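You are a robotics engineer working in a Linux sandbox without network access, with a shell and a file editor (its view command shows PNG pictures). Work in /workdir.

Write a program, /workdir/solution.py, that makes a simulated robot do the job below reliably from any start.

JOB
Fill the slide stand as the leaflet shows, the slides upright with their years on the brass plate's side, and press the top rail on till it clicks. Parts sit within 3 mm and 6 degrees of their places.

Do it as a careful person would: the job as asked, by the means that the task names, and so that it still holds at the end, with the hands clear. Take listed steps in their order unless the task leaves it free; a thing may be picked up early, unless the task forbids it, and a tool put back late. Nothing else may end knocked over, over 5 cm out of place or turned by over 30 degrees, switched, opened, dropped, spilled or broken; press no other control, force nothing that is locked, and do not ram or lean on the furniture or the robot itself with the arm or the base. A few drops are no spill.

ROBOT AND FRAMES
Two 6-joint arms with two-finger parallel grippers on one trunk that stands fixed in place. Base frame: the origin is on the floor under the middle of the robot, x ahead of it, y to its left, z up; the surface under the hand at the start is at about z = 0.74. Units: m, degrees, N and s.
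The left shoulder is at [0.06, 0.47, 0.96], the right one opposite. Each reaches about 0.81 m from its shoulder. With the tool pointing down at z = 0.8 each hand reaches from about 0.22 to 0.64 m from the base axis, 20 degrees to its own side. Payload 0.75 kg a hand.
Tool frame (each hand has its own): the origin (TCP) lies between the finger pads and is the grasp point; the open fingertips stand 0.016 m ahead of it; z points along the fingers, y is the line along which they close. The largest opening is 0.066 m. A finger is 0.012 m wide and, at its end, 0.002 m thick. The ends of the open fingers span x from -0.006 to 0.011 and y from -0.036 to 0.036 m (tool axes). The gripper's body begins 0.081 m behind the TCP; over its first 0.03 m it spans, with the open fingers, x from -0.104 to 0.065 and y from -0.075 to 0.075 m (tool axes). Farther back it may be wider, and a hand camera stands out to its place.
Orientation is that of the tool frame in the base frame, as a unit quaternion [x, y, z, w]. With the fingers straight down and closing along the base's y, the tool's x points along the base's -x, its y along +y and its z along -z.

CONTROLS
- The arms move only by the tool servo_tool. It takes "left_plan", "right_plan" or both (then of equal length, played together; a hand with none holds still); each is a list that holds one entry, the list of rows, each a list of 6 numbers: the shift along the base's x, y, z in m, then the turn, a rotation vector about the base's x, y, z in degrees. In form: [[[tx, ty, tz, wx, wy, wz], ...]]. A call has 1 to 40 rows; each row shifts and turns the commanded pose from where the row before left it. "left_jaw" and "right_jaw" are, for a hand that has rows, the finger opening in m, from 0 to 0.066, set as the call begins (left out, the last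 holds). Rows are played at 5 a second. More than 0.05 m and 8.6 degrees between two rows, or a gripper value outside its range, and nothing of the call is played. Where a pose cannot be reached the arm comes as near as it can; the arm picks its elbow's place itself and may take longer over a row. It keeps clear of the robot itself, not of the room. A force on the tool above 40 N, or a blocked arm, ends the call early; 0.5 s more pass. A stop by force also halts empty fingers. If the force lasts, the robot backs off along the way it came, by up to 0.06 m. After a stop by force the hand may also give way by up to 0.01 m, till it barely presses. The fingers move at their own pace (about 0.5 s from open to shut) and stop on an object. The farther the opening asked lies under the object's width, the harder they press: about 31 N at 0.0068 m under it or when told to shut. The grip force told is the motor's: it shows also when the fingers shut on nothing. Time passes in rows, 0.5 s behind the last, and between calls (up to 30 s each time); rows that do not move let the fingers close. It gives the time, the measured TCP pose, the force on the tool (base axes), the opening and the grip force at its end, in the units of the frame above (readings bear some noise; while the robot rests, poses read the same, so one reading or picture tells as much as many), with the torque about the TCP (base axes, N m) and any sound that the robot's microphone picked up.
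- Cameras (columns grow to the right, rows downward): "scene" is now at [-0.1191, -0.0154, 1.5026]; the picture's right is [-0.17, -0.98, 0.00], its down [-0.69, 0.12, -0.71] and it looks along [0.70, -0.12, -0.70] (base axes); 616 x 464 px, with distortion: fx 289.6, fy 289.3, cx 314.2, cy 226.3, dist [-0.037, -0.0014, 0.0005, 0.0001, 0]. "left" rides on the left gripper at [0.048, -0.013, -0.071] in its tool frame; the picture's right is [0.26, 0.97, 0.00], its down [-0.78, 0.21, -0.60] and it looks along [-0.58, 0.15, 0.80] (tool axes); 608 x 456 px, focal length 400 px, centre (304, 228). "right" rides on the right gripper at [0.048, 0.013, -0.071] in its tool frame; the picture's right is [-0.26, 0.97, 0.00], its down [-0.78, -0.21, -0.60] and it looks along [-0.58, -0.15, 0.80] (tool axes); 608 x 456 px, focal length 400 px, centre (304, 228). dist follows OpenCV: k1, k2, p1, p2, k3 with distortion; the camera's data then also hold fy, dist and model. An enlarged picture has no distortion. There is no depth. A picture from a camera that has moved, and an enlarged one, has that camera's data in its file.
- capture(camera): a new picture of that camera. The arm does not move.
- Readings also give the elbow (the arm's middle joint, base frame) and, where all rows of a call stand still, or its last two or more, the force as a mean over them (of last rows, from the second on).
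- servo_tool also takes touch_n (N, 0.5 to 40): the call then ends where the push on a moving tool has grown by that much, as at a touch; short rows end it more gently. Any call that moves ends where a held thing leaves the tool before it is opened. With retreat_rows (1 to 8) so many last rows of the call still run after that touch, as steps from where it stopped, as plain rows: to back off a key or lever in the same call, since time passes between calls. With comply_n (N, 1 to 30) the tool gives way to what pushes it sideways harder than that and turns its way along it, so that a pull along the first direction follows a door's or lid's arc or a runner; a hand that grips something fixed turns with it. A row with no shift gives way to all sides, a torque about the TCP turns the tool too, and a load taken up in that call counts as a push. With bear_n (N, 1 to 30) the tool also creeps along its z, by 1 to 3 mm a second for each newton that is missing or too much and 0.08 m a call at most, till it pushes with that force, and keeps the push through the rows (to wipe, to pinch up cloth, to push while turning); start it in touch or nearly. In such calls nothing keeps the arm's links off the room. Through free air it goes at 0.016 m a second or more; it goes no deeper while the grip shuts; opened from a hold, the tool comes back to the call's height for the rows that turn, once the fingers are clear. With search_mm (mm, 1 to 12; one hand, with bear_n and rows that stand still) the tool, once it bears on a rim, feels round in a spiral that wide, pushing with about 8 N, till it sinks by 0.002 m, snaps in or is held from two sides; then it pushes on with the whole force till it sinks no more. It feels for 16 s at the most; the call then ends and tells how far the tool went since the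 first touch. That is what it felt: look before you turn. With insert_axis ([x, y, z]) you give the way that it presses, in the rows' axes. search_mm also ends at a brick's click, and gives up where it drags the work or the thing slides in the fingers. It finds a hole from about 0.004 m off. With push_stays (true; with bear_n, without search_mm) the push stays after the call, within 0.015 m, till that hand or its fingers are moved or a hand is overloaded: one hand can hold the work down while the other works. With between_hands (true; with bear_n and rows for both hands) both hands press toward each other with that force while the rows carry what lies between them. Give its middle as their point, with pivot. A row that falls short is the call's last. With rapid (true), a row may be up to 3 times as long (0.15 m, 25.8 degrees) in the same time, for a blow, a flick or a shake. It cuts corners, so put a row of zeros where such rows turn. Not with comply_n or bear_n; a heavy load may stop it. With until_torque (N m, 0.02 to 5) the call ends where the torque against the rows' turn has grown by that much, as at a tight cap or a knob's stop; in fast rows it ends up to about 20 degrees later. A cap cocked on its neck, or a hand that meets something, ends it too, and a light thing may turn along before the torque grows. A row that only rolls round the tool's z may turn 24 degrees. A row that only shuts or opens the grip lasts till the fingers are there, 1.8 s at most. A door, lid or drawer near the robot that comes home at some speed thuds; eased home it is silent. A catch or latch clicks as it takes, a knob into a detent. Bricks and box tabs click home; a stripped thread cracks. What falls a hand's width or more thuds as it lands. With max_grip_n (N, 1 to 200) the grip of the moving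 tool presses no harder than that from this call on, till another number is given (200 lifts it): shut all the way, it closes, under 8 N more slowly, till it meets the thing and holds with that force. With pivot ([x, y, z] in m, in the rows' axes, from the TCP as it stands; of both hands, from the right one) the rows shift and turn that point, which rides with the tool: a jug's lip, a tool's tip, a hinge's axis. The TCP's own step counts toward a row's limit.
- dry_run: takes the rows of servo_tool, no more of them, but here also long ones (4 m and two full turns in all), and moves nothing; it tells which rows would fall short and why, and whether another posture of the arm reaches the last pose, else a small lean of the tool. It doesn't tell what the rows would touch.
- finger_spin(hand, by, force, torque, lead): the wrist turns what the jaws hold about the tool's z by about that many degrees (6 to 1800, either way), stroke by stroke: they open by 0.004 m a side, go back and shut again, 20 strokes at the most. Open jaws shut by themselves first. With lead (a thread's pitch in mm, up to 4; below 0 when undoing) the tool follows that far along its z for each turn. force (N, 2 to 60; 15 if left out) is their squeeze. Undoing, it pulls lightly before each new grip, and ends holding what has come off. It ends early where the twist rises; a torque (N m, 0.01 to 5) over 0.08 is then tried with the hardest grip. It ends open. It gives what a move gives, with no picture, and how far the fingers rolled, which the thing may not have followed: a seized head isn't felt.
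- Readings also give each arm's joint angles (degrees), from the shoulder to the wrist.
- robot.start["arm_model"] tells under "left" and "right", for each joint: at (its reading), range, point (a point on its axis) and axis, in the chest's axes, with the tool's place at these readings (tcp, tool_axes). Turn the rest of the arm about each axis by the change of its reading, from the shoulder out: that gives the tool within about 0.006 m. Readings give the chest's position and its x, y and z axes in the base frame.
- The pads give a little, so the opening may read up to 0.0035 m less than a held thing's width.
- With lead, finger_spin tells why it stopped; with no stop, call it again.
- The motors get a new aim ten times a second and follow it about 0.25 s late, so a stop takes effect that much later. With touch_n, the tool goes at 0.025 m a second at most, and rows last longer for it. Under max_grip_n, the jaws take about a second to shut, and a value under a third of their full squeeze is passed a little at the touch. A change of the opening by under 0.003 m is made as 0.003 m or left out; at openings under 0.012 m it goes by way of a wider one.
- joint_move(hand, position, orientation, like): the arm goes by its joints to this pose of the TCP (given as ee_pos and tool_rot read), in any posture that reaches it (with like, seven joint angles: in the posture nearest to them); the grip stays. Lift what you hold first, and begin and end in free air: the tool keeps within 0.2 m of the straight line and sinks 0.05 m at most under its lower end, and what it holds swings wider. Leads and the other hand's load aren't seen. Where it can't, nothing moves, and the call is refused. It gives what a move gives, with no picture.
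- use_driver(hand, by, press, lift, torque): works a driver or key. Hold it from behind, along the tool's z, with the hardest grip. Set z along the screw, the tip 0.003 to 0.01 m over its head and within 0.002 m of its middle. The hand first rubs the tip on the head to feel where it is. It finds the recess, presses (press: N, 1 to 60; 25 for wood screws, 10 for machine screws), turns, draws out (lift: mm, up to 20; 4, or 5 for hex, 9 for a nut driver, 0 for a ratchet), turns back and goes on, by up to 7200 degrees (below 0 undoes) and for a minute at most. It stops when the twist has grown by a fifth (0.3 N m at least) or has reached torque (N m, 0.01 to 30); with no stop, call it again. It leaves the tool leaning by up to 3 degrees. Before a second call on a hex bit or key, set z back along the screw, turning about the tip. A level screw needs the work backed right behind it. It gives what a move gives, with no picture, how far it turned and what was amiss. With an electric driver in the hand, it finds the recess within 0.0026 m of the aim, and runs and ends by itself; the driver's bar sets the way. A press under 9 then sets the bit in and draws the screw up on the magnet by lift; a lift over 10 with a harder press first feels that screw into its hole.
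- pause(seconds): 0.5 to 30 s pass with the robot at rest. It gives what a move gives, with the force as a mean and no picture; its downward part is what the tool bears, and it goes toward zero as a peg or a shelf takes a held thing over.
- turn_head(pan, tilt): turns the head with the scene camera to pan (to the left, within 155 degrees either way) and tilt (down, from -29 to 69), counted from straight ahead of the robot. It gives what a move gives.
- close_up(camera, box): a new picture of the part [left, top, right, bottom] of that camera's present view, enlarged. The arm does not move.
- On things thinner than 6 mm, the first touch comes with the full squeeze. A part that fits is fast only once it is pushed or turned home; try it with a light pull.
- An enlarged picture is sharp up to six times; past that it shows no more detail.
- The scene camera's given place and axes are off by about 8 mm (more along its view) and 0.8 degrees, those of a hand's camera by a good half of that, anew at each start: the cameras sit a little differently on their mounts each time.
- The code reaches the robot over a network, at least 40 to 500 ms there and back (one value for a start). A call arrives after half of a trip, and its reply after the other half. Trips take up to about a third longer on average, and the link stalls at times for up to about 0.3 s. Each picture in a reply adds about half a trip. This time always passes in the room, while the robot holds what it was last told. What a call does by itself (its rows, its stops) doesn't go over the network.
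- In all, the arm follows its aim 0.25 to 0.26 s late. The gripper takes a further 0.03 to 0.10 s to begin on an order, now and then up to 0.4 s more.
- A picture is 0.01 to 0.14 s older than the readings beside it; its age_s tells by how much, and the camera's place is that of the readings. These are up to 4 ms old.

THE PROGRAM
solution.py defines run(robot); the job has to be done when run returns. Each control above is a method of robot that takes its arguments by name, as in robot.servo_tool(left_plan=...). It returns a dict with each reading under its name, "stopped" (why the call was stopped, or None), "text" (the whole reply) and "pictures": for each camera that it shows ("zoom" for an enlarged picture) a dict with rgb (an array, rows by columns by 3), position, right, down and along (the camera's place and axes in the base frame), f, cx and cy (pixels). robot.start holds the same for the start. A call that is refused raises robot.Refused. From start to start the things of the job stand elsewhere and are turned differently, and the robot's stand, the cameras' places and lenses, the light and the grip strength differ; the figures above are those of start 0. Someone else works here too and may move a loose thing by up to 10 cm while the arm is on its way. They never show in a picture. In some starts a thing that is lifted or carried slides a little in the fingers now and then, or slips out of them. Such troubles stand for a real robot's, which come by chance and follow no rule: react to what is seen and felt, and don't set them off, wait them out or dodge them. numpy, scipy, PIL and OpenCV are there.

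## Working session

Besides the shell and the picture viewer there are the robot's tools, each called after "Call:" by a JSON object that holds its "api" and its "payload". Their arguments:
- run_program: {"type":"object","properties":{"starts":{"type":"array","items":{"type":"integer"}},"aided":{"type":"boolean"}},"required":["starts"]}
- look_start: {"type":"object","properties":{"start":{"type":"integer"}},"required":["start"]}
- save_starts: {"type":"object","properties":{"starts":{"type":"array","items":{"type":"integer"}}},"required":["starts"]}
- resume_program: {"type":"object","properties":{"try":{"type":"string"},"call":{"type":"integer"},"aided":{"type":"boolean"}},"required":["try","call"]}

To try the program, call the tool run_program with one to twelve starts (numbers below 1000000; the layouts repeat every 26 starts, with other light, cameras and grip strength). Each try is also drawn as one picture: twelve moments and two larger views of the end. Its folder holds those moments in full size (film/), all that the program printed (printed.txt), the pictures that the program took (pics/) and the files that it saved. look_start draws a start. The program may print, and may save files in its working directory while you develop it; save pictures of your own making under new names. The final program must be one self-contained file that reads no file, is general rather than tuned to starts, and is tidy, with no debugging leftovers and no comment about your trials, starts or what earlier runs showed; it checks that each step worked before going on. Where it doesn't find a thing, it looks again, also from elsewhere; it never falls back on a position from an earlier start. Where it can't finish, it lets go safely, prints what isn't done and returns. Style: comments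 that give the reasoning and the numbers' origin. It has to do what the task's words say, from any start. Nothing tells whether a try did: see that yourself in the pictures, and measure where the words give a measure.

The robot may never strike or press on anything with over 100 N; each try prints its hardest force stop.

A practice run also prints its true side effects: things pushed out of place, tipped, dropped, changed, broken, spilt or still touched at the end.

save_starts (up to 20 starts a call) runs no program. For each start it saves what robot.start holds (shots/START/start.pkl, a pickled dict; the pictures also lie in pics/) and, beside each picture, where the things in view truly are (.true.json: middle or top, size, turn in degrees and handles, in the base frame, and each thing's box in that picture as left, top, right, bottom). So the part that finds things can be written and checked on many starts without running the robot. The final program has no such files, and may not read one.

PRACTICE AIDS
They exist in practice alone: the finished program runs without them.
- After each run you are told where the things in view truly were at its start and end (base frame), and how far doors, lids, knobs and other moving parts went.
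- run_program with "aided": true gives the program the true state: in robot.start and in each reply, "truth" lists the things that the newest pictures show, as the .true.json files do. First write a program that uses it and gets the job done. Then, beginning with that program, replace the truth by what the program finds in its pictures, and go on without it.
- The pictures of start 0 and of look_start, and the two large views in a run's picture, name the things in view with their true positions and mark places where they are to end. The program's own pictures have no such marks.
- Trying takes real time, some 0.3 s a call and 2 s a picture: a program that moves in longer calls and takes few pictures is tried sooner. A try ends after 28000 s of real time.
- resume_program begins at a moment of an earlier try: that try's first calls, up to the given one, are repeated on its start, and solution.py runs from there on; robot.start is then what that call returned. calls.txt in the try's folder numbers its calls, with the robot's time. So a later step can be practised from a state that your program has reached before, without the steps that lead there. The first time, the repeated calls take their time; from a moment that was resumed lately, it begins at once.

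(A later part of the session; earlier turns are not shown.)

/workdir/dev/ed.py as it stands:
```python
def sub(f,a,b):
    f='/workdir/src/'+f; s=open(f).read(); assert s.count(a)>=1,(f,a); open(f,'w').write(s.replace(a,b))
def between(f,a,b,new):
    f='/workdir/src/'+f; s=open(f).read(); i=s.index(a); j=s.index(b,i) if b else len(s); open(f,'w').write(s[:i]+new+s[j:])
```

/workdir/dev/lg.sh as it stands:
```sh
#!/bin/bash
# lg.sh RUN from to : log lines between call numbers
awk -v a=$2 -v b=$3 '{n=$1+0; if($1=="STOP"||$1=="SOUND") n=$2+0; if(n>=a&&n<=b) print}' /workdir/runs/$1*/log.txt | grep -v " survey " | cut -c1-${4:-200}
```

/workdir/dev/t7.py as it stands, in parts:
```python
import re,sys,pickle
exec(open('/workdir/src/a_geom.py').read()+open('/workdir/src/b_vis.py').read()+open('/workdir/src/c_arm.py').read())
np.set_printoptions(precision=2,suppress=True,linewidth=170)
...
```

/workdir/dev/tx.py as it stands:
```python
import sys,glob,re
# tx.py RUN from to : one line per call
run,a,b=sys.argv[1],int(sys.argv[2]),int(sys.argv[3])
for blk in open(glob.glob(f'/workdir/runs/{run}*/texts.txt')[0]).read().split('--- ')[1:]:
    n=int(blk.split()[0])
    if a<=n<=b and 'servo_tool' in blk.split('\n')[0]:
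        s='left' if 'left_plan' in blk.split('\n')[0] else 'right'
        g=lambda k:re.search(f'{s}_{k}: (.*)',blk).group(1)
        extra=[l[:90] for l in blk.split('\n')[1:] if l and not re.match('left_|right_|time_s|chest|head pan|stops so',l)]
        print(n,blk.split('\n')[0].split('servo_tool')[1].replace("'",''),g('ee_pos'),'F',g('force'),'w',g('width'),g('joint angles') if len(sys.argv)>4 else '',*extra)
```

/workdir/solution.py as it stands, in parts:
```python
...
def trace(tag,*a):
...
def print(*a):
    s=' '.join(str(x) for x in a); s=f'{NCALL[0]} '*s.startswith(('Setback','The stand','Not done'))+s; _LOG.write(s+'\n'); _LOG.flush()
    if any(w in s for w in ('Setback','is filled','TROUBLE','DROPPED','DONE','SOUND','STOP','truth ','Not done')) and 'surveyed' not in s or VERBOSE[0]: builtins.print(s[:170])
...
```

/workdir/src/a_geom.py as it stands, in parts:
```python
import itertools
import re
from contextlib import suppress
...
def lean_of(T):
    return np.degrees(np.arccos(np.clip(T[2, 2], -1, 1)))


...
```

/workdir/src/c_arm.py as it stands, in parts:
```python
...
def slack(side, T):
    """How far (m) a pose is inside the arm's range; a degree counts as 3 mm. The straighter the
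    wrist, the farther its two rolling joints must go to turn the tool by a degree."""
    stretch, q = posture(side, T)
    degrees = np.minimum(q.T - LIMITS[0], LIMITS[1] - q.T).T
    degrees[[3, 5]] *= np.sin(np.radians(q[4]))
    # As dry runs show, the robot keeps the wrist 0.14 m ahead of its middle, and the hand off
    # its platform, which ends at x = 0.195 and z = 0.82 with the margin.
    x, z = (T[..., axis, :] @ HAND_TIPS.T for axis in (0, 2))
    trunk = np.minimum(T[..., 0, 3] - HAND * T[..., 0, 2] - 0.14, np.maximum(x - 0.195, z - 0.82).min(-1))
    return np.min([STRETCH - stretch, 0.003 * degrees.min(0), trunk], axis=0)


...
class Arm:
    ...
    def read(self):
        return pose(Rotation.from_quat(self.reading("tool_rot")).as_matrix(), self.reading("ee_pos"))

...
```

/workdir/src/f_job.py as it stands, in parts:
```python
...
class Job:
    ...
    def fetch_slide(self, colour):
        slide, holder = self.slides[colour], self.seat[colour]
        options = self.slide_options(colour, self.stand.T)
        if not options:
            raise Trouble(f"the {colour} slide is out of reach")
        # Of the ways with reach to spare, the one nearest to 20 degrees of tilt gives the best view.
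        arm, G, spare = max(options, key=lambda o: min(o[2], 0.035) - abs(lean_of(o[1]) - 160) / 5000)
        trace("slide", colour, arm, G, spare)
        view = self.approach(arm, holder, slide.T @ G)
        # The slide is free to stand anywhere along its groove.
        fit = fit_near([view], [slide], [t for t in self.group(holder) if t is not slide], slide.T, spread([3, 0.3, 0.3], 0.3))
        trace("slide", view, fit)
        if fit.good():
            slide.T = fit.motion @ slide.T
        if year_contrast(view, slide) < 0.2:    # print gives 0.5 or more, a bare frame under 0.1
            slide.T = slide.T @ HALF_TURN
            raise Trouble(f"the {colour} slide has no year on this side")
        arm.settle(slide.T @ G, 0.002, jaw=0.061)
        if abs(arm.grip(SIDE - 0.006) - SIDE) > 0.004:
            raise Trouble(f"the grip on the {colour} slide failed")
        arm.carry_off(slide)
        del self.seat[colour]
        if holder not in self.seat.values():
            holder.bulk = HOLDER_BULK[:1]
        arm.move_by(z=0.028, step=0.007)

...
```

Call:
{"api": "run_program", "payload": {"starts": [125,148,149,150,151,152,153,154,155,156,157,158], "aided": true}}

```text
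start 125: the program ran to its end; ended at 471 s after 263 calls; force stops 0; side effects: none; picture: runs/035_start125/film.png
truly, at the start (base frame, m): slide stand middle [0.401, -0.015, 0.806], turned -7.0 degrees; red framed slide middle [0.514, -0.287, 0.773], turned -125.0 degrees; yellow framed slide middle [0.546, 0.248, 0.773], turned -63.0 degrees; blue framed slide middle [0.466, 0.251, 0.773], turned -63.0 degrees; green framed slide middle [0.593, -0.296, 0.773], turned -125.0 degrees; white framed slide middle [0.557, -0.225, 0.773], turned -125.0 degrees; purple framed slide middle [0.5, 0.183, 0.773], turned -63.0 degrees; top rail middle [0.601, 0.012, 0.749], turned 106.0 degrees; slide holder middle [0.514, 0.232, 0.749], turned -63.0 degrees; slide holder middle [0.564, -0.276, 0.749], turned -125.0 degrees
truly, at the end (base frame, m): slide stand middle [0.387, 0.002, 0.806], turned 0.0 degrees; top rail middle [0.387, 0.002, 0.875], turned -180.0 degrees; slide holder middle [0.514, 0.232, 0.749], turned -63.0 degrees
164 Setback: the rail is not where it was.
   SOUND 242 heard: snap
263 The stand is filled and the rail has clicked on.
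DONE calls 263 cpu 96

start 148: the program ran to its end; ended at 530 s after 275 calls; force stops 0; side effects: none; picture: runs/035_start148/film.png
truly, at the start (base frame, m): slide stand middle [0.518, -0.074, 0.806], turned 57.0 degrees; red framed slide middle [0.469, -0.356, 0.773], turned -112.0 degrees; yellow framed slide middle [0.623, 0.18, 0.773], turned -110.0 degrees; blue framed slide middle [0.57, 0.239, 0.773], turned -110.0 degrees; green framed slide middle [0.548, -0.347, 0.773], turned -112.0 degrees; white framed slide middle [0.497, -0.286, 0.773], turned -112.0 degrees; purple framed slide middle [0.545, 0.168, 0.773], turned -110.0 degrees; top rail middle [0.364, -0.029, 0.749], turned 103.0 degrees; slide holder middle [0.516, -0.334, 0.749], turned -112.0 degrees; slide holder middle [0.59, 0.192, 0.749], turned -110.0 degrees
truly, at the end (base frame, m): slide stand middle [0.513, -0.066, 0.806], turned 59.0 degrees; red framed slide middle [0.482, -0.115, 0.787], turned 59.0 degrees; yellow framed slide middle [0.513, -0.066, 0.787], turned 59.0 degrees; blue framed slide middle [0.543, -0.016, 0.787], turned 59.0 degrees; green framed slide middle [0.482, -0.116, 0.837], turned 59.0 degrees; white framed slide middle [0.513, -0.065, 0.837], turned 59.0 degrees; purple framed slide middle [0.543, -0.014, 0.837], turned 59.0 degrees; top rail middle [0.513, -0.066, 0.875], turned 59.0 degrees; slide holder middle [0.514, -0.334, 0.749], turned -112.0 degrees
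   SOUND 80 heard: thud
   SOUND 239 heard: snap
275 The stand is filled and the rail has clicked on.
DONE calls 275 cpu 81

start 149: the program ran to its end; ended at 442 s after 248 calls; force stops 0; side effects: none; picture: runs/035_start149/film.png
truly, at the start (base frame, m): slide stand middle [0.533, -0.106, 0.806], turned -79.0 degrees; red framed slide middle [0.394, -0.36, 0.773], turned -113.0 degrees; yellow framed slide middle [0.645, 0.189, 0.773], turned -69.0 degrees; blue framed slide middle [0.565, 0.199, 0.773], turned -69.0 degrees; green framed slide middle [0.473, -0.353, 0.773], turned -113.0 degrees; white framed slide middle [0.424, -0.29, 0.773], turned -113.0 degrees; purple framed slide middle [0.593, 0.128, 0.773], turned -69.0 degrees; top rail middle [0.385, -0.135, 0.749], turned 72.0 degrees; slide holder middle [0.612, 0.176, 0.749], turned -69.0 degrees; slide holder middle [0.441, -0.339, 0.749], turned -113.0 degrees
truly, at the end (base frame, m): slide stand middle [0.528, -0.106, 0.806], turned -79.0 degrees; red framed slide middle [0.517, -0.048, 0.787], turned -79.0 degrees; yellow framed slide middle [0.529, -0.106, 0.787], turned -79.0 degrees; blue framed slide middle [0.54, -0.164, 0.787], turned -79.0 degrees; green framed slide middle [0.517, -0.049, 0.837], turned -79.0 degrees; white framed slide middle [0.528, -0.106, 0.837], turned -79.0 degrees; purple framed slide middle [0.54, -0.163, 0.837], turned -79.0 degrees; top rail middle [0.528, -0.106, 0.875], turned -79.0 degrees; slide holder middle [0.44, -0.339, 0.749], turned -113.0 degrees
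   SOUND 227 heard: snap
248 The stand is filled and the rail has clicked on.
DONE calls 248 cpu 53

start 150: the program ran to its end; ended at 500 s after 260 calls; force stops 0; side effects: none; picture: runs/035_start150/film.png
truly, at the start (base frame, m): slide stand middle [0.539, -0.001, 0.806], turned -78.0 degrees; red framed slide middle [0.549, -0.31, 0.773], turned -89.0 degrees; yellow framed slide middle [0.575, 0.278, 0.773], turned -70.0 degrees; blue framed slide middle [0.497, 0.29, 0.773], turned -70.0 degrees; green framed slide middle [0.618, -0.27, 0.773], turned -89.0 degrees; white framed slide middle [0.547, -0.234, 0.773], turned -89.0 degrees; purple framed slide middle [0.522, 0.218, 0.773], turned -70.0 degrees; top rail middle [0.419, -0.142, 0.749], turned -102.0 degrees; slide holder middle [0.542, 0.266, 0.749], turned -70.0 degrees; slide leaflet middle [0.769, 0.056, 0.873], turned -81.0 degrees
truly, at the end (base frame, m): slide stand middle [0.547, 0.011, 0.806], turned -74.0 degrees; red framed slide middle [0.531, 0.067, 0.787], turned -74.0 degrees; yellow framed slide middle [0.547, 0.01, 0.787], turned -74.0 degrees; blue framed slide middle [0.564, -0.045, 0.787], turned -73.0 degrees; green framed slide middle [0.531, 0.068, 0.837], turned -73.0 degrees; white framed slide middle [0.547, 0.01, 0.837], turned -74.0 degrees; purple framed slide middle [0.563, -0.046, 0.837], turned -74.0 degrees; top rail middle [0.547, 0.011, 0.875], turned -74.0 degrees; slide holder middle [0.541, 0.266, 0.749], turned -70.0 degrees
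   SOUND 68 heard: thud
   SOUND 240 heard: snap
260 The stand is filled and the rail has clicked on.
DONE calls 260 cpu 71

start 151: the program ran to its end; ended at 479 s after 260 calls; force stops 0; side effects: none; picture: runs/035_start151/film.png
truly, at the start (base frame, m): slide stand middle [0.401, -0.015, 0.806], turned -7.0 degrees; red framed slide middle [0.514, -0.287, 0.773], turned -125.0 degrees; yellow framed slide middle [0.546, 0.248, 0.773], turned -63.0 degrees; blue framed slide middle [0.466, 0.251, 0.773], turned -63.0 degrees; green framed slide middle [0.593, -0.296, 0.773], turned -125.0 degrees; white framed slide middle [0.557, -0.225, 0.773], turned -125.0 degrees; purple framed slide middle [0.5, 0.183, 0.773], turned -63.0 degrees; top rail middle [0.601, 0.012, 0.749], turned 106.0 degrees; slide holder middle [0.564, -0.276, 0.749], turned -125.0 degrees; slide holder middle [0.514, 0.232, 0.749], turned -63.0 degrees
truly, at the end (base frame, m): slide stand middle [0.402, -0.012, 0.806], turned -7.0 degrees; top rail middle [0.402, -0.012, 0.875], turned 173.0 degrees; slide holder middle [0.514, 0.232, 0.749], turned -63.0 degrees
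   SOUND 48 heard: thud
   SOUND 67 heard: thud
   SOUND 90 heard: thud
   SOUND 240 heard: snap
260 The stand is filled and the rail has clicked on.
DONE calls 260 cpu 80

start 152: the program ran to its end; ended at 475 s after 281 calls; force stops 0; side effects: none; picture: runs/035_start152/film.png
truly, at the start (base frame, m): slide stand middle [0.565, -0.106, 0.806], turned -61.0 degrees; red framed slide middle [0.539, -0.403, 0.773], turned -106.0 degrees; yellow framed slide middle [0.602, 0.221, 0.773], turned -85.0 degrees; blue framed slide middle [0.528, 0.253, 0.773], turned -85.0 degrees; green framed slide middle [0.617, -0.386, 0.773], turned -106.0 degrees; white framed slide middle [0.56, -0.33, 0.773], turned -106.0 degrees; purple framed slide middle [0.535, 0.177, 0.773], turned -85.0 degrees; top rail middle [0.36, -0.088, 0.749], turned 115.0 degrees; slide holder middle [0.567, 0.218, 0.749], turned -85.0 degrees
truly, at the end (base frame, m): slide stand middle [0.545, -0.115, 0.806], turned -65.0 degrees; red framed slide middle [0.521, -0.062, 0.787], turned -65.0 degrees; yellow framed slide middle [0.545, -0.115, 0.787], turned -66.0 degrees; blue framed slide middle [0.57, -0.168, 0.787], turned -66.0 degrees; green framed slide middle [0.521, -0.061, 0.837], turned -66.0 degrees; white framed slide middle [0.545, -0.115, 0.837], turned -65.0 degrees; purple framed slide middle [0.57, -0.169, 0.837], turned -66.0 degrees; top rail middle [0.545, -0.115, 0.875], turned 115.0 degrees; slide holder middle [0.582, -0.376, 0.749], turned -106.0 degrees
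   SOUND 245 heard: snap
281 The stand is filled and the rail has clicked on.
DONE calls 281 cpu 79

start 153: the program ran to its end; ended at 619 s after 278 calls; force stops 0; side effects: none; picture: runs/035_start153/film.png
truly, at the start (base frame, m): slide stand middle [0.427, -0.034, 0.806], turned -74.0 degrees; red framed slide middle [0.488, -0.377, 0.773], turned -67.0 degrees; yellow framed slide middle [0.482, 0.198, 0.773], turned -126.0 degrees; blue framed slide middle [0.448, 0.27, 0.773], turned -126.0 degrees; green framed slide middle [0.538, -0.314, 0.773], turned -67.0 degrees; white framed slide middle [0.459, -0.306, 0.773], turned -67.0 degrees; purple framed slide middle [0.403, 0.208, 0.773], turned -126.0 degrees; top rail middle [0.673, -0.304, 0.749], turned 85.0 degrees; slide holder middle [0.506, -0.328, 0.749], turned -67.0 degrees; slide holder middle [0.454, 0.218, 0.749], turned -126.0 degrees
truly, at the end (base frame, m): slide stand middle [0.431, -0.045, 0.806], turned -79.0 degrees; red framed slide middle [0.419, 0.013, 0.787], turned -79.0 degrees; yellow framed slide middle [0.431, -0.045, 0.787], turned -79.0 degrees; blue framed slide middle [0.442, -0.102, 0.787], turned -79.0 degrees; green framed slide middle [0.42, 0.013, 0.837], turned -79.0 degrees; white framed slide middle [0.431, -0.045, 0.837], turned -79.0 degrees; purple framed slide middle [0.443, -0.103, 0.837], turned -79.0 degrees; top rail middle [0.431, -0.045, 0.875], turned 101.0 degrees; slide holder middle [0.504, -0.329, 0.749], turned -68.0 degrees; slide holder middle [0.452, 0.22, 0.749], turned -127.0 degrees
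   SOUND 58 heard: thud
   SOUND 88 heard: thud
   SOUND 106 heard: thud
   SOUND 240 heard: snap
278 The stand is filled and the rail has clicked on.
DONE calls 278 cpu 80

start 154: the program ran to its end; ended at 531 s after 266 calls; force stops 1, the hardest at 40 N; side effects: none; picture: runs/035_start154/film.png
truly, at the start (base frame, m): slide stand middle [0.491, 0.012, 0.806], turned -73.0 degrees; red framed slide middle [0.582, -0.295, 0.773], turned -95.0 degrees; yellow framed slide middle [0.614, 0.265, 0.773], turned -100.0 degrees; blue framed slide middle [0.552, 0.315, 0.773], turned -100.0 degrees; green framed slide middle [0.655, -0.262, 0.773], turned -95.0 degrees; white framed slide middle [0.588, -0.219, 0.773], turned -95.0 degrees; purple framed slide middle [0.538, 0.24, 0.773], turned -100.0 degrees; top rail middle [0.292, -0.002, 0.749], turned 81.0 degrees; slide holder middle [0.58, 0.272, 0.749], turned -100.0 degrees
truly, at the end (base frame, m): slide stand middle [0.493, 0.01, 0.806], turned -70.0 degrees; red framed slide middle [0.473, 0.065, 0.787], turned -70.0 degrees; yellow framed slide middle [0.493, 0.01, 0.787], turned -70.0 degrees; blue framed slide middle [0.513, -0.045, 0.787], turned -70.0 degrees; green framed slide middle [0.472, 0.066, 0.837], turned -70.0 degrees; white framed slide middle [0.493, 0.01, 0.837], turned -70.0 degrees; purple framed slide middle [0.513, -0.045, 0.837], turned -70.0 degrees; top rail middle [0.493, 0.01, 0.875], turned 110.0 degrees
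   STOP 45 stopped in row 7 (left hand): the force on the tool passed its limit at 40 N (the readings are from after the stop); the commanded pose is now the measured one
45 Setback: the left arm was stopped: stopped in row 7 (left hand): the force on the tool passed its limit at 40 N (the readings are from after the stop); the commanded p
   SOUND 91 heard: thud
   SOUND 244 heard: snap
266 The stand is filled and the rail has clicked on.
DONE calls 266 cpu 63

start 155: the program ran to its end; ended at 460 s after 251 calls; force stops 0; side effects: none; picture: runs/035_start155/film.png
truly, at the start (base frame, m): slide stand middle [0.42, -0.088, 0.806], turned -175.0 degrees; red framed slide middle [0.473, -0.273, 0.773], turned -111.0 degrees; yellow framed slide middle [0.479, 0.222, 0.773], turned -110.0 degrees; blue framed slide middle [0.426, 0.282, 0.773], turned -110.0 degrees; green framed slide middle [0.552, -0.262, 0.773], turned -111.0 degrees; white framed slide middle [0.501, -0.202, 0.773], turned -111.0 degrees; purple framed slide middle [0.4, 0.21, 0.773], turned -110.0 degrees; top rail middle [0.406, 0.04, 0.749], turned -157.0 degrees; slide holder middle [0.52, -0.25, 0.749], turned -111.0 degrees; slide holder middle [0.446, 0.234, 0.749], turned -110.0 degrees
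truly, at the end (base frame, m): slide stand middle [0.404, -0.072, 0.806], turned -174.0 degrees; red framed slide middle [0.463, -0.066, 0.787], turned -174.0 degrees; yellow framed slide middle [0.403, -0.072, 0.787], turned -175.0 degrees; blue framed slide middle [0.345, -0.078, 0.787], turned -174.0 degrees; green framed slide middle [0.463, -0.067, 0.837], turned -174.0 degrees; top rail middle [0.404, -0.072, 0.875], turned -174.0 degrees; slide holder middle [0.445, 0.234, 0.749], turned -109.0 degrees; slide holder middle [0.52, -0.25, 0.749], turned -111.0 degrees
   SOUND 72 heard: thud
   SOUND 91 heard: thud
   SOUND 230 heard: snap
251 The stand is filled and the rail has clicked on.
DONE calls 251 cpu 82

start 156: the program ran to its end; ended at 604 s after 293 calls; force stops 0; side effects: none; picture: runs/035_start156/film.png
truly, at the start (base frame, m): slide stand middle [0.588, -0.123, 0.806], turned -40.0 degrees; red framed slide middle [0.524, -0.38, 0.773], turned -111.0 degrees; yellow framed slide middle [0.466, 0.135, 0.773], turned -123.0 degrees; blue framed slide middle [0.428, 0.205, 0.773], turned -123.0 degrees; green framed slide middle [0.603, -0.37, 0.773], turned -111.0 degrees; white framed slide middle [0.552, -0.309, 0.773], turned -111.0 degrees; purple framed slide middle [0.387, 0.141, 0.773], turned -123.0 degrees; top rail middle [0.351, -0.113, 0.749], turned 37.0 degrees; slide holder middle [0.437, 0.154, 0.749], turned -123.0 degrees; slide holder middle [0.571, -0.357, 0.749], turned -111.0 degrees
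truly, at the end (base frame, m): slide stand middle [0.564, -0.132, 0.806], turned -41.0 degrees; red framed slide middle [0.52, -0.093, 0.787], turned -41.0 degrees; yellow framed slide middle [0.564, -0.131, 0.787], turned -41.0 degrees; blue framed slide middle [0.609, -0.17, 0.787], turned -41.0 degrees; green framed slide middle [0.52, -0.093, 0.837], turned -41.0 degrees; white framed slide middle [0.565, -0.133, 0.837], turned -41.0 degrees; purple framed slide middle [0.609, -0.17, 0.837], turned -41.0 degrees; top rail middle [0.564, -0.132, 0.875], turned -41.0 degrees; slide holder middle [0.571, -0.357, 0.749], turned -112.0 degrees; slide holder middle [0.434, 0.156, 0.749], turned -123.0 degrees
   SOUND 86 heard: thud
   SOUND 128 heard: thud
   SOUND 243 heard: snap
293 The stand is filled and the rail has clicked on.
DONE calls 293 cpu 90

start 157: the program ran to its end; ended at 478 s after 254 calls; force stops 0; side effects: none; picture: runs/035_start157/film.png
truly, at the start (base frame, m): slide stand middle [0.542, -0.006, 0.806], turned 40.0 degrees; red framed slide middle [0.502, -0.353, 0.773], turned -102.0 degrees; yellow framed slide middle [0.557, 0.221, 0.773], turned -118.0 degrees; blue framed slide middle [0.513, 0.287, 0.773], turned -118.0 degrees; green framed slide middle [0.579, -0.33, 0.773], turned -102.0 degrees; white framed slide middle [0.518, -0.278, 0.773], turned -102.0 degrees; purple framed slide middle [0.478, 0.22, 0.773], turned -118.0 degrees; top rail middle [0.357, 0.14, 0.749], turned -105.0 degrees; slide holder middle [0.544, -0.323, 0.749], turned -102.0 degrees; slide holder middle [0.526, 0.237, 0.749], turned -118.0 degrees; slide leaflet middle [0.783, -0.127, 0.873], turned -92.0 degrees
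truly, at the end (base frame, m): slide stand middle [0.534, -0.003, 0.806], turned 37.0 degrees; red framed slide middle [0.487, -0.039, 0.787], turned 37.0 degrees; yellow framed slide middle [0.534, -0.004, 0.787], turned 37.0 degrees; blue framed slide middle [0.582, 0.032, 0.787], turned 37.0 degrees; green framed slide middle [0.486, -0.038, 0.837], turned 37.0 degrees; white framed slide middle [0.535, -0.003, 0.837], turned 37.0 degrees; purple framed slide middle [0.582, 0.033, 0.837], turned 37.0 degrees; top rail middle [0.534, -0.003, 0.875], turned -143.0 degrees; slide holder middle [0.546, -0.323, 0.749], turned -102.0 degrees; slide holder middle [0.525, 0.238, 0.749], turned -118.0 degrees
   SOUND 102 heard: thud
   SOUND 232 heard: snap
254 The stand is filled and the rail has clicked on.
DONE calls 254 cpu 53

start 158: the program ran to its end; ended at 500 s after 260 calls; force stops 0; side effects: none; picture: runs/035_start158/film.png
truly, at the start (base frame, m): slide stand middle [0.428, 0.104, 0.806], turned -118.0 degrees; red framed slide middle [0.413, -0.228, 0.773], turned -102.0 degrees; yellow framed slide middle [0.456, 0.337, 0.773], turned -122.0 degrees; blue framed slide middle [0.416, 0.407, 0.773], turned -122.0 degrees; green framed slide middle [0.49, -0.206, 0.773], turned -102.0 degrees; white framed slide middle [0.43, -0.154, 0.773], turned -102.0 degrees; purple framed slide middle [0.376, 0.342, 0.773], turned -122.0 degrees; top rail middle [0.58, 0.005, 0.749], turned -76.0 degrees; slide holder middle [0.456, -0.199, 0.749], turned -102.0 degrees; slide holder middle [0.426, 0.356, 0.749], turned -122.0 degrees
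truly, at the end (base frame, m): slide stand middle [0.417, 0.047, 0.806], turned -119.0 degrees; red framed slide middle [0.446, 0.099, 0.787], turned -119.0 degrees; yellow framed slide middle [0.417, 0.047, 0.787], turned -119.0 degrees; blue framed slide middle [0.389, -0.005, 0.787], turned -119.0 degrees; green framed slide middle [0.446, 0.098, 0.837], turned -119.0 degrees; white framed slide middle [0.418, 0.047, 0.837], turned -118.0 degrees; purple framed slide middle [0.389, -0.004, 0.837], turned -119.0 degrees; top rail middle [0.417, 0.047, 0.875], turned -118.0 degrees; slide holder middle [0.424, 0.357, 0.749], turned -122.0 degrees; slide holder middle [0.457, -0.199, 0.749], turned -102.0 degrees
15 Setback: the stand is not where it was.
   SOUND 80 heard: thud
   SOUND 99 heard: thud
   SOUND 239 heard: snap
260 The stand is filled and the rail has clicked on.
DONE calls 260 cpu 95
```

```bash
cd /workdir; dev/lg.sh 035_start154 34 56 220; python3 dev/tx.py 035_start154 41 47 j; python3 dev/tx.py 034_start141 41 45 j; grep -c . runs/03[3-5]_start*/log.txt | wc -l; grep -H STOP runs/03[3-5]_start*/log.txt | cut -c1-140
```

```text
 36 surveyed stand [0.494 0.019] -72 holder [0.58 0.28] -100 holder [ 0.623 -0.252] -94 rail [ 0.29  -0.069] 103 | truth stand [0.491 0.012] -73 rail [ 0.289 -0.074] 103
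 36 shove stand left x -0.03 z-axis [ 0.26  0.   -0.97] y-axis [0. 1. 0.] 8/8 [0.494  0.0194] -72 -> [0.389  0.1244] -27
 38 ov10 locate stand 0.87/223 [ 5.4 -2.5  1.7 -5.4 -3.5  4.5]
 40 ov11 locate stand 0.87/268 [1.  1.7 2.4 0.  0.3 0.6]
   STOP 45 stopped in row 7 (left hand): the force on the tool passed its limit at 40 N (the readings are from after the stop); the commanded pose is now the measured one
45 Setback: the left arm was stopped: stopped in row 7 (left hand): the force on the tool passed its limit at 40 N (the readings are from after the stop); the commanded pose is now the measured one.
 53 surveyed stand [0.486 0.029] -71 holder [0.58 0.28] -100 holder [ 0.623 -0.252] -94 rail [ 0.29  -0.069] 103 | truth stand [0.483 0.021] -71 rail [ 0.289 -0.074] 103
 53 shove stand left x -0.03 z-axis [ 0.26  0.   -0.97] y-axis [0. 1. 0.] 8/8 [0.486  0.0285] -71 -> [0.381  0.1185] -33
 55 ov16 locate stand 0.90/226 [ 0.3  0.6  4.2  0.4 -0.2  0.4]
41  {left_plan: 4, left_jaw: 0.042} [0.4823, 0.0436, 0.8607] F [-14.7, 12.9, 1.2] w 0.0422 [41.0, 47.8, 0.0, 55.0, 14.2, 64.8, -30.1] left joints allow a turn about the tool's z of: [140.0, -200.0]
42  {left_plan: 2, left_jaw: 0.042} [0.4885, 0.0394, 0.8672] F [-16.3, 14.6, 0.9] w 0.0422 [41.0, 48.1, 0.0, 53.6, 14.0, 64.4, -30.0] left joints allow a turn about the tool's z of: [140.0, -200.0]
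43  {left_plan: 2, left_jaw: 0.042} [0.4844, 0.0421, 0.8611] F [16.3, -14.9, -4.1] w 0.0422 [41.1, 48.1, 0.0, 54.5, 13.9, 64.6, -29.8] left joints allow a turn about the tool's z of: [140.0, -200.0]
44  {left_plan: 3, left_jaw: 0.0} [0.4841, 0.0425, 0.8614] F [18.3, -15.4, 0.4] w 0.0119 [41.1, 48.0, 0.0, 54.5, 13.8, 64.8, -29.4] left joints allow a turn about the tool's z of: [140.0, -200.0]
45  {left_plan: 19} [0.476, 0.0509, 0.8608] F [-20.5, 16.8, -0.9] w 0.0119 [41.3, 45.9, 0.0, 58.4, 13.1, 64.0, -27.5] left joints allow a turn about the tool's z of: [140.0, -200.0] stopped in row 7 (left hand): the force on the tool passed its limit at 40 N (the readings
46  {left_plan: 3, left_jaw: 0.045} [0.4781, 0.0479, 0.8634] F [-8.7, 8.1, 0.9] w 0.0449 [41.2, 46.1, 0.0, 57.6, 13.4, 64.0, -28.0] left joints allow a turn about the tool's z of: [140.0, -200.0]
47  {left_plan: 5} [0.4826, 0.0479, 0.9246] F [1.0, -1.9, -7.3] w 0.0449 [40.8, 43.0, 0.0, 51.8, 13.2, 71.2, -27.3] left joints allow a turn about the tool's z of: [140.0, -200.0]
41  {left_plan: 4, left_jaw: 0.042} [0.516, 0.0603, 0.857] F [2.2, -2.7, 4.7] w 0.0416 [46.4, 55.0, 0.0, 41.7, -14.3, 73.9, -128.2] left joints allow a turn about the tool's z of: [40.0, -300.0]
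42  {left_plan: 2, left_jaw: 0.042} [0.5178, 0.0622, 0.8541] F [-8.2, 8.6, 0.3] w 0.0416 [46.1, 55.1, 0.0, 42.1, -14.3, 73.3, -128.4] left joints allow a turn about the tool's z of: [40.0, -300.0]
43  {left_plan: 3, left_jaw: 0.0} [0.5177, 0.0616, 0.8539] F [2.5, -4.5, 1.9] w 0.0136 [46.1, 55.1, 0.0, 42.2, -14.3, 73.2, -128.4] left joints allow a turn about the tool's z of: [40.0, -300.0]
44  {left_plan: 30} [0.51, 0.0656, 0.8542] F [-18.7, 20.0, -3.6] w 0.0136 [46.4, 54.3, 0.0, 43.4, -14.2, 74.6, -126.1] left joints allow a turn about the tool's z of: [40.0, -300.0] stopped in row 7 (left hand): the force on the tool passed its limit at 40 N (the readings
45  {left_plan: 3, left_jaw: 0.045} [0.5107, 0.0655, 0.8547] F [-2.8, 3.1, 0.7] w 0.0444 [46.4, 54.3, 0.0, 43.4, -14.3, 74.4, -126.4] left joints allow a turn about the tool's z of: [40.0, -300.0]
36
runs/033_start134/log.txt:   STOP 68 stopped in row 6 (left hand): the force on the tool passed its limit at 40 N (the readings are from aft
runs/033_start136/log.txt:   STOP 204 stopped in row 10 (left hand): the held thing left the tool; the commanded pose is now the measured on
runs/033_start138/log.txt:   STOP 42 stopped in row 6 (left hand): the force on the tool passed its limit at 40 N (the readings are from aft
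runs/034_start141/log.txt:   STOP 44 stopped in row 7 (left hand): the force on the tool passed its limit at 40 N (the readings are from aft
runs/035_start154/log.txt:   STOP 45 stopped in row 7 (left hand): the force on the tool passed its limit at 40 N (the readings are from aft
```

```bash
cd /workdir/dev; python3 -c "import pyflakes" ; python3 -c "import pycodestyle"; cat > p.py <<'EOF'
from ed import *
sub('a_geom.py','import itertools\n','''"""Fills the slide stand as its leaflet shows and presses the top rail on.

1. The head camera finds the stand, the rail and the two slide holders by fitting models of them.
2. The stand is slid to where both hands reach into it, and the rail out of its way if need be.
3. Each slide is taken by its side edges, lined up over its grooves with the hand's camera, fed in
   and let go. A look at the stand's face checks that it is right down in its slot.
4. One hand holds the rail over the posts while the other one watches; it is pressed till it clicks.
5. The stand is slid back to where it stood.

The motors misread the hands by up to 6 degrees, so every fine move is steered by pictures. After
any setback the hands draw back, the table is surveyed anew and the step is taken up again.
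"""
import itertools
''')
sub('c_arm.py','''    # As dry runs show, the robot keeps the wrist 0.14 m ahead of its middle, and the hand off
    # its platform, which ends at x = 0.195 and z = 0.82 with the margin.''','''    # Limits that dry_run reports: the wrist stays 0.14 m ahead of the robot's middle, and the hand
    # off its platform, which ends at x = 0.195 and z = 0.82 with the margin.''')
sub('f_job.py','''        arm, G, spare = max(options, key=lambda o: min(o[2], 0.035) - abs(lean_of(o[1]) - 160) / 5000)
        trace("slide", colour, arm, G, spare)''','''        arm, G, _ = max(options, key=lambda o: min(o[2], 0.035) - abs(lean_of(o[1]) - 160) / 5000)
        trace("slide", colour, arm, G)''')
EOF
python3 p.py
cat > tidy.py <<'EOF'
"""Builds the final solution.py: src without the trace calls."""
import ast,glob,sys
src=''.join(open(f).read() for f in sorted(glob.glob('/workdir/src/[a-z]_*.py')))
is_trace=lambda n:isinstance(n,ast.Expr) and isinstance(n.value,ast.Call) and getattr(n.value.func,'id','')=='trace'
drop=set()
for n in ast.walk(ast.parse(src)):
    if is_trace(n):
        for c in ast.walk(n.value):
            if isinstance(c,ast.Call) and getattr(c.func,'attr','') in('sight_rail','look','call'): print('trace with an effect at',n.lineno)
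    if is_trace(n) or isinstance(n,(ast.For,ast.If)) and all(map(is_trace,n.body)) and not n.orelse: drop|=set(range(n.lineno,n.end_lineno+1))
out=''.join(l for i,l in enumerate(src.splitlines(True),1) if i not in drop)
assert 'trace' not in out
tree=ast.parse(out)
loads={n.id for n in ast.walk(tree) if isinstance(n,ast.Name) and isinstance(n.ctx,ast.Load)}|{n.attr for n in ast.walk(tree) if isinstance(n,ast.Attribute) and isinstance(n.ctx,ast.Load)}
for f in ast.walk(tree):
    if isinstance(f,(ast.FunctionDef,ast.ClassDef)) and f.name not in loads and f.name not in('run','__init__'): print('unused def',f.name)
    if isinstance(f,ast.FunctionDef):
        ld={n.id for n in ast.walk(f) if isinstance(n,ast.Name) and isinstance(n.ctx,ast.Load)}
        for v in {n.id for n in ast.walk(f) if isinstance(n,ast.Name) and isinstance(n.ctx,ast.Store)}|{a.arg for a in f.args.args}:
            if v not in ld and v not in('_','self'): print('unused',v,'in',f.name)
    if isinstance(f,ast.Attribute) and isinstance(f.ctx,ast.Store) and f.attr not in loads: print('unused attribute',f.attr)
for n in tree.body:
    names=[t.id for t in ast.walk(n) if isinstance(t,ast.Name) and isinstance(t.ctx,ast.Store)] if isinstance(n,ast.Assign) else [(a.asname or a.name) for a in n.names] if isinstance(n,(ast.Import,ast.ImportFrom)) else []
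    for v in names:
        if v not in loads: print('unused global',v)
L=out.splitlines(); print(len(L),'lines; over 120:',[i for i,l in enumerate(L,1) if len(l)>120])
open(sys.argv[1] if len(sys.argv)>1 else '/workdir/solution.py','w').write(out)
EOF
python3 tidy.py /tmp/tidy.py
```

```text
trace with an effect at 1820
unused total in likely_places
1875 lines; over 120: [420, 476, 765, 922, 962, 1134, 1174, 1303, 1363, 1551, 1572, 1592, 1769, 1803, 1821]Traceback (most recent call last):
  File "<string>", line 1, in <module>
    import pyflakes
ModuleNotFoundError: No module named 'pyflakes'
Traceback (most recent call last):
  File "<string>", line 1, in <module>
    import pycodestyle
ModuleNotFoundError: No module named 'pycodestyle'
```

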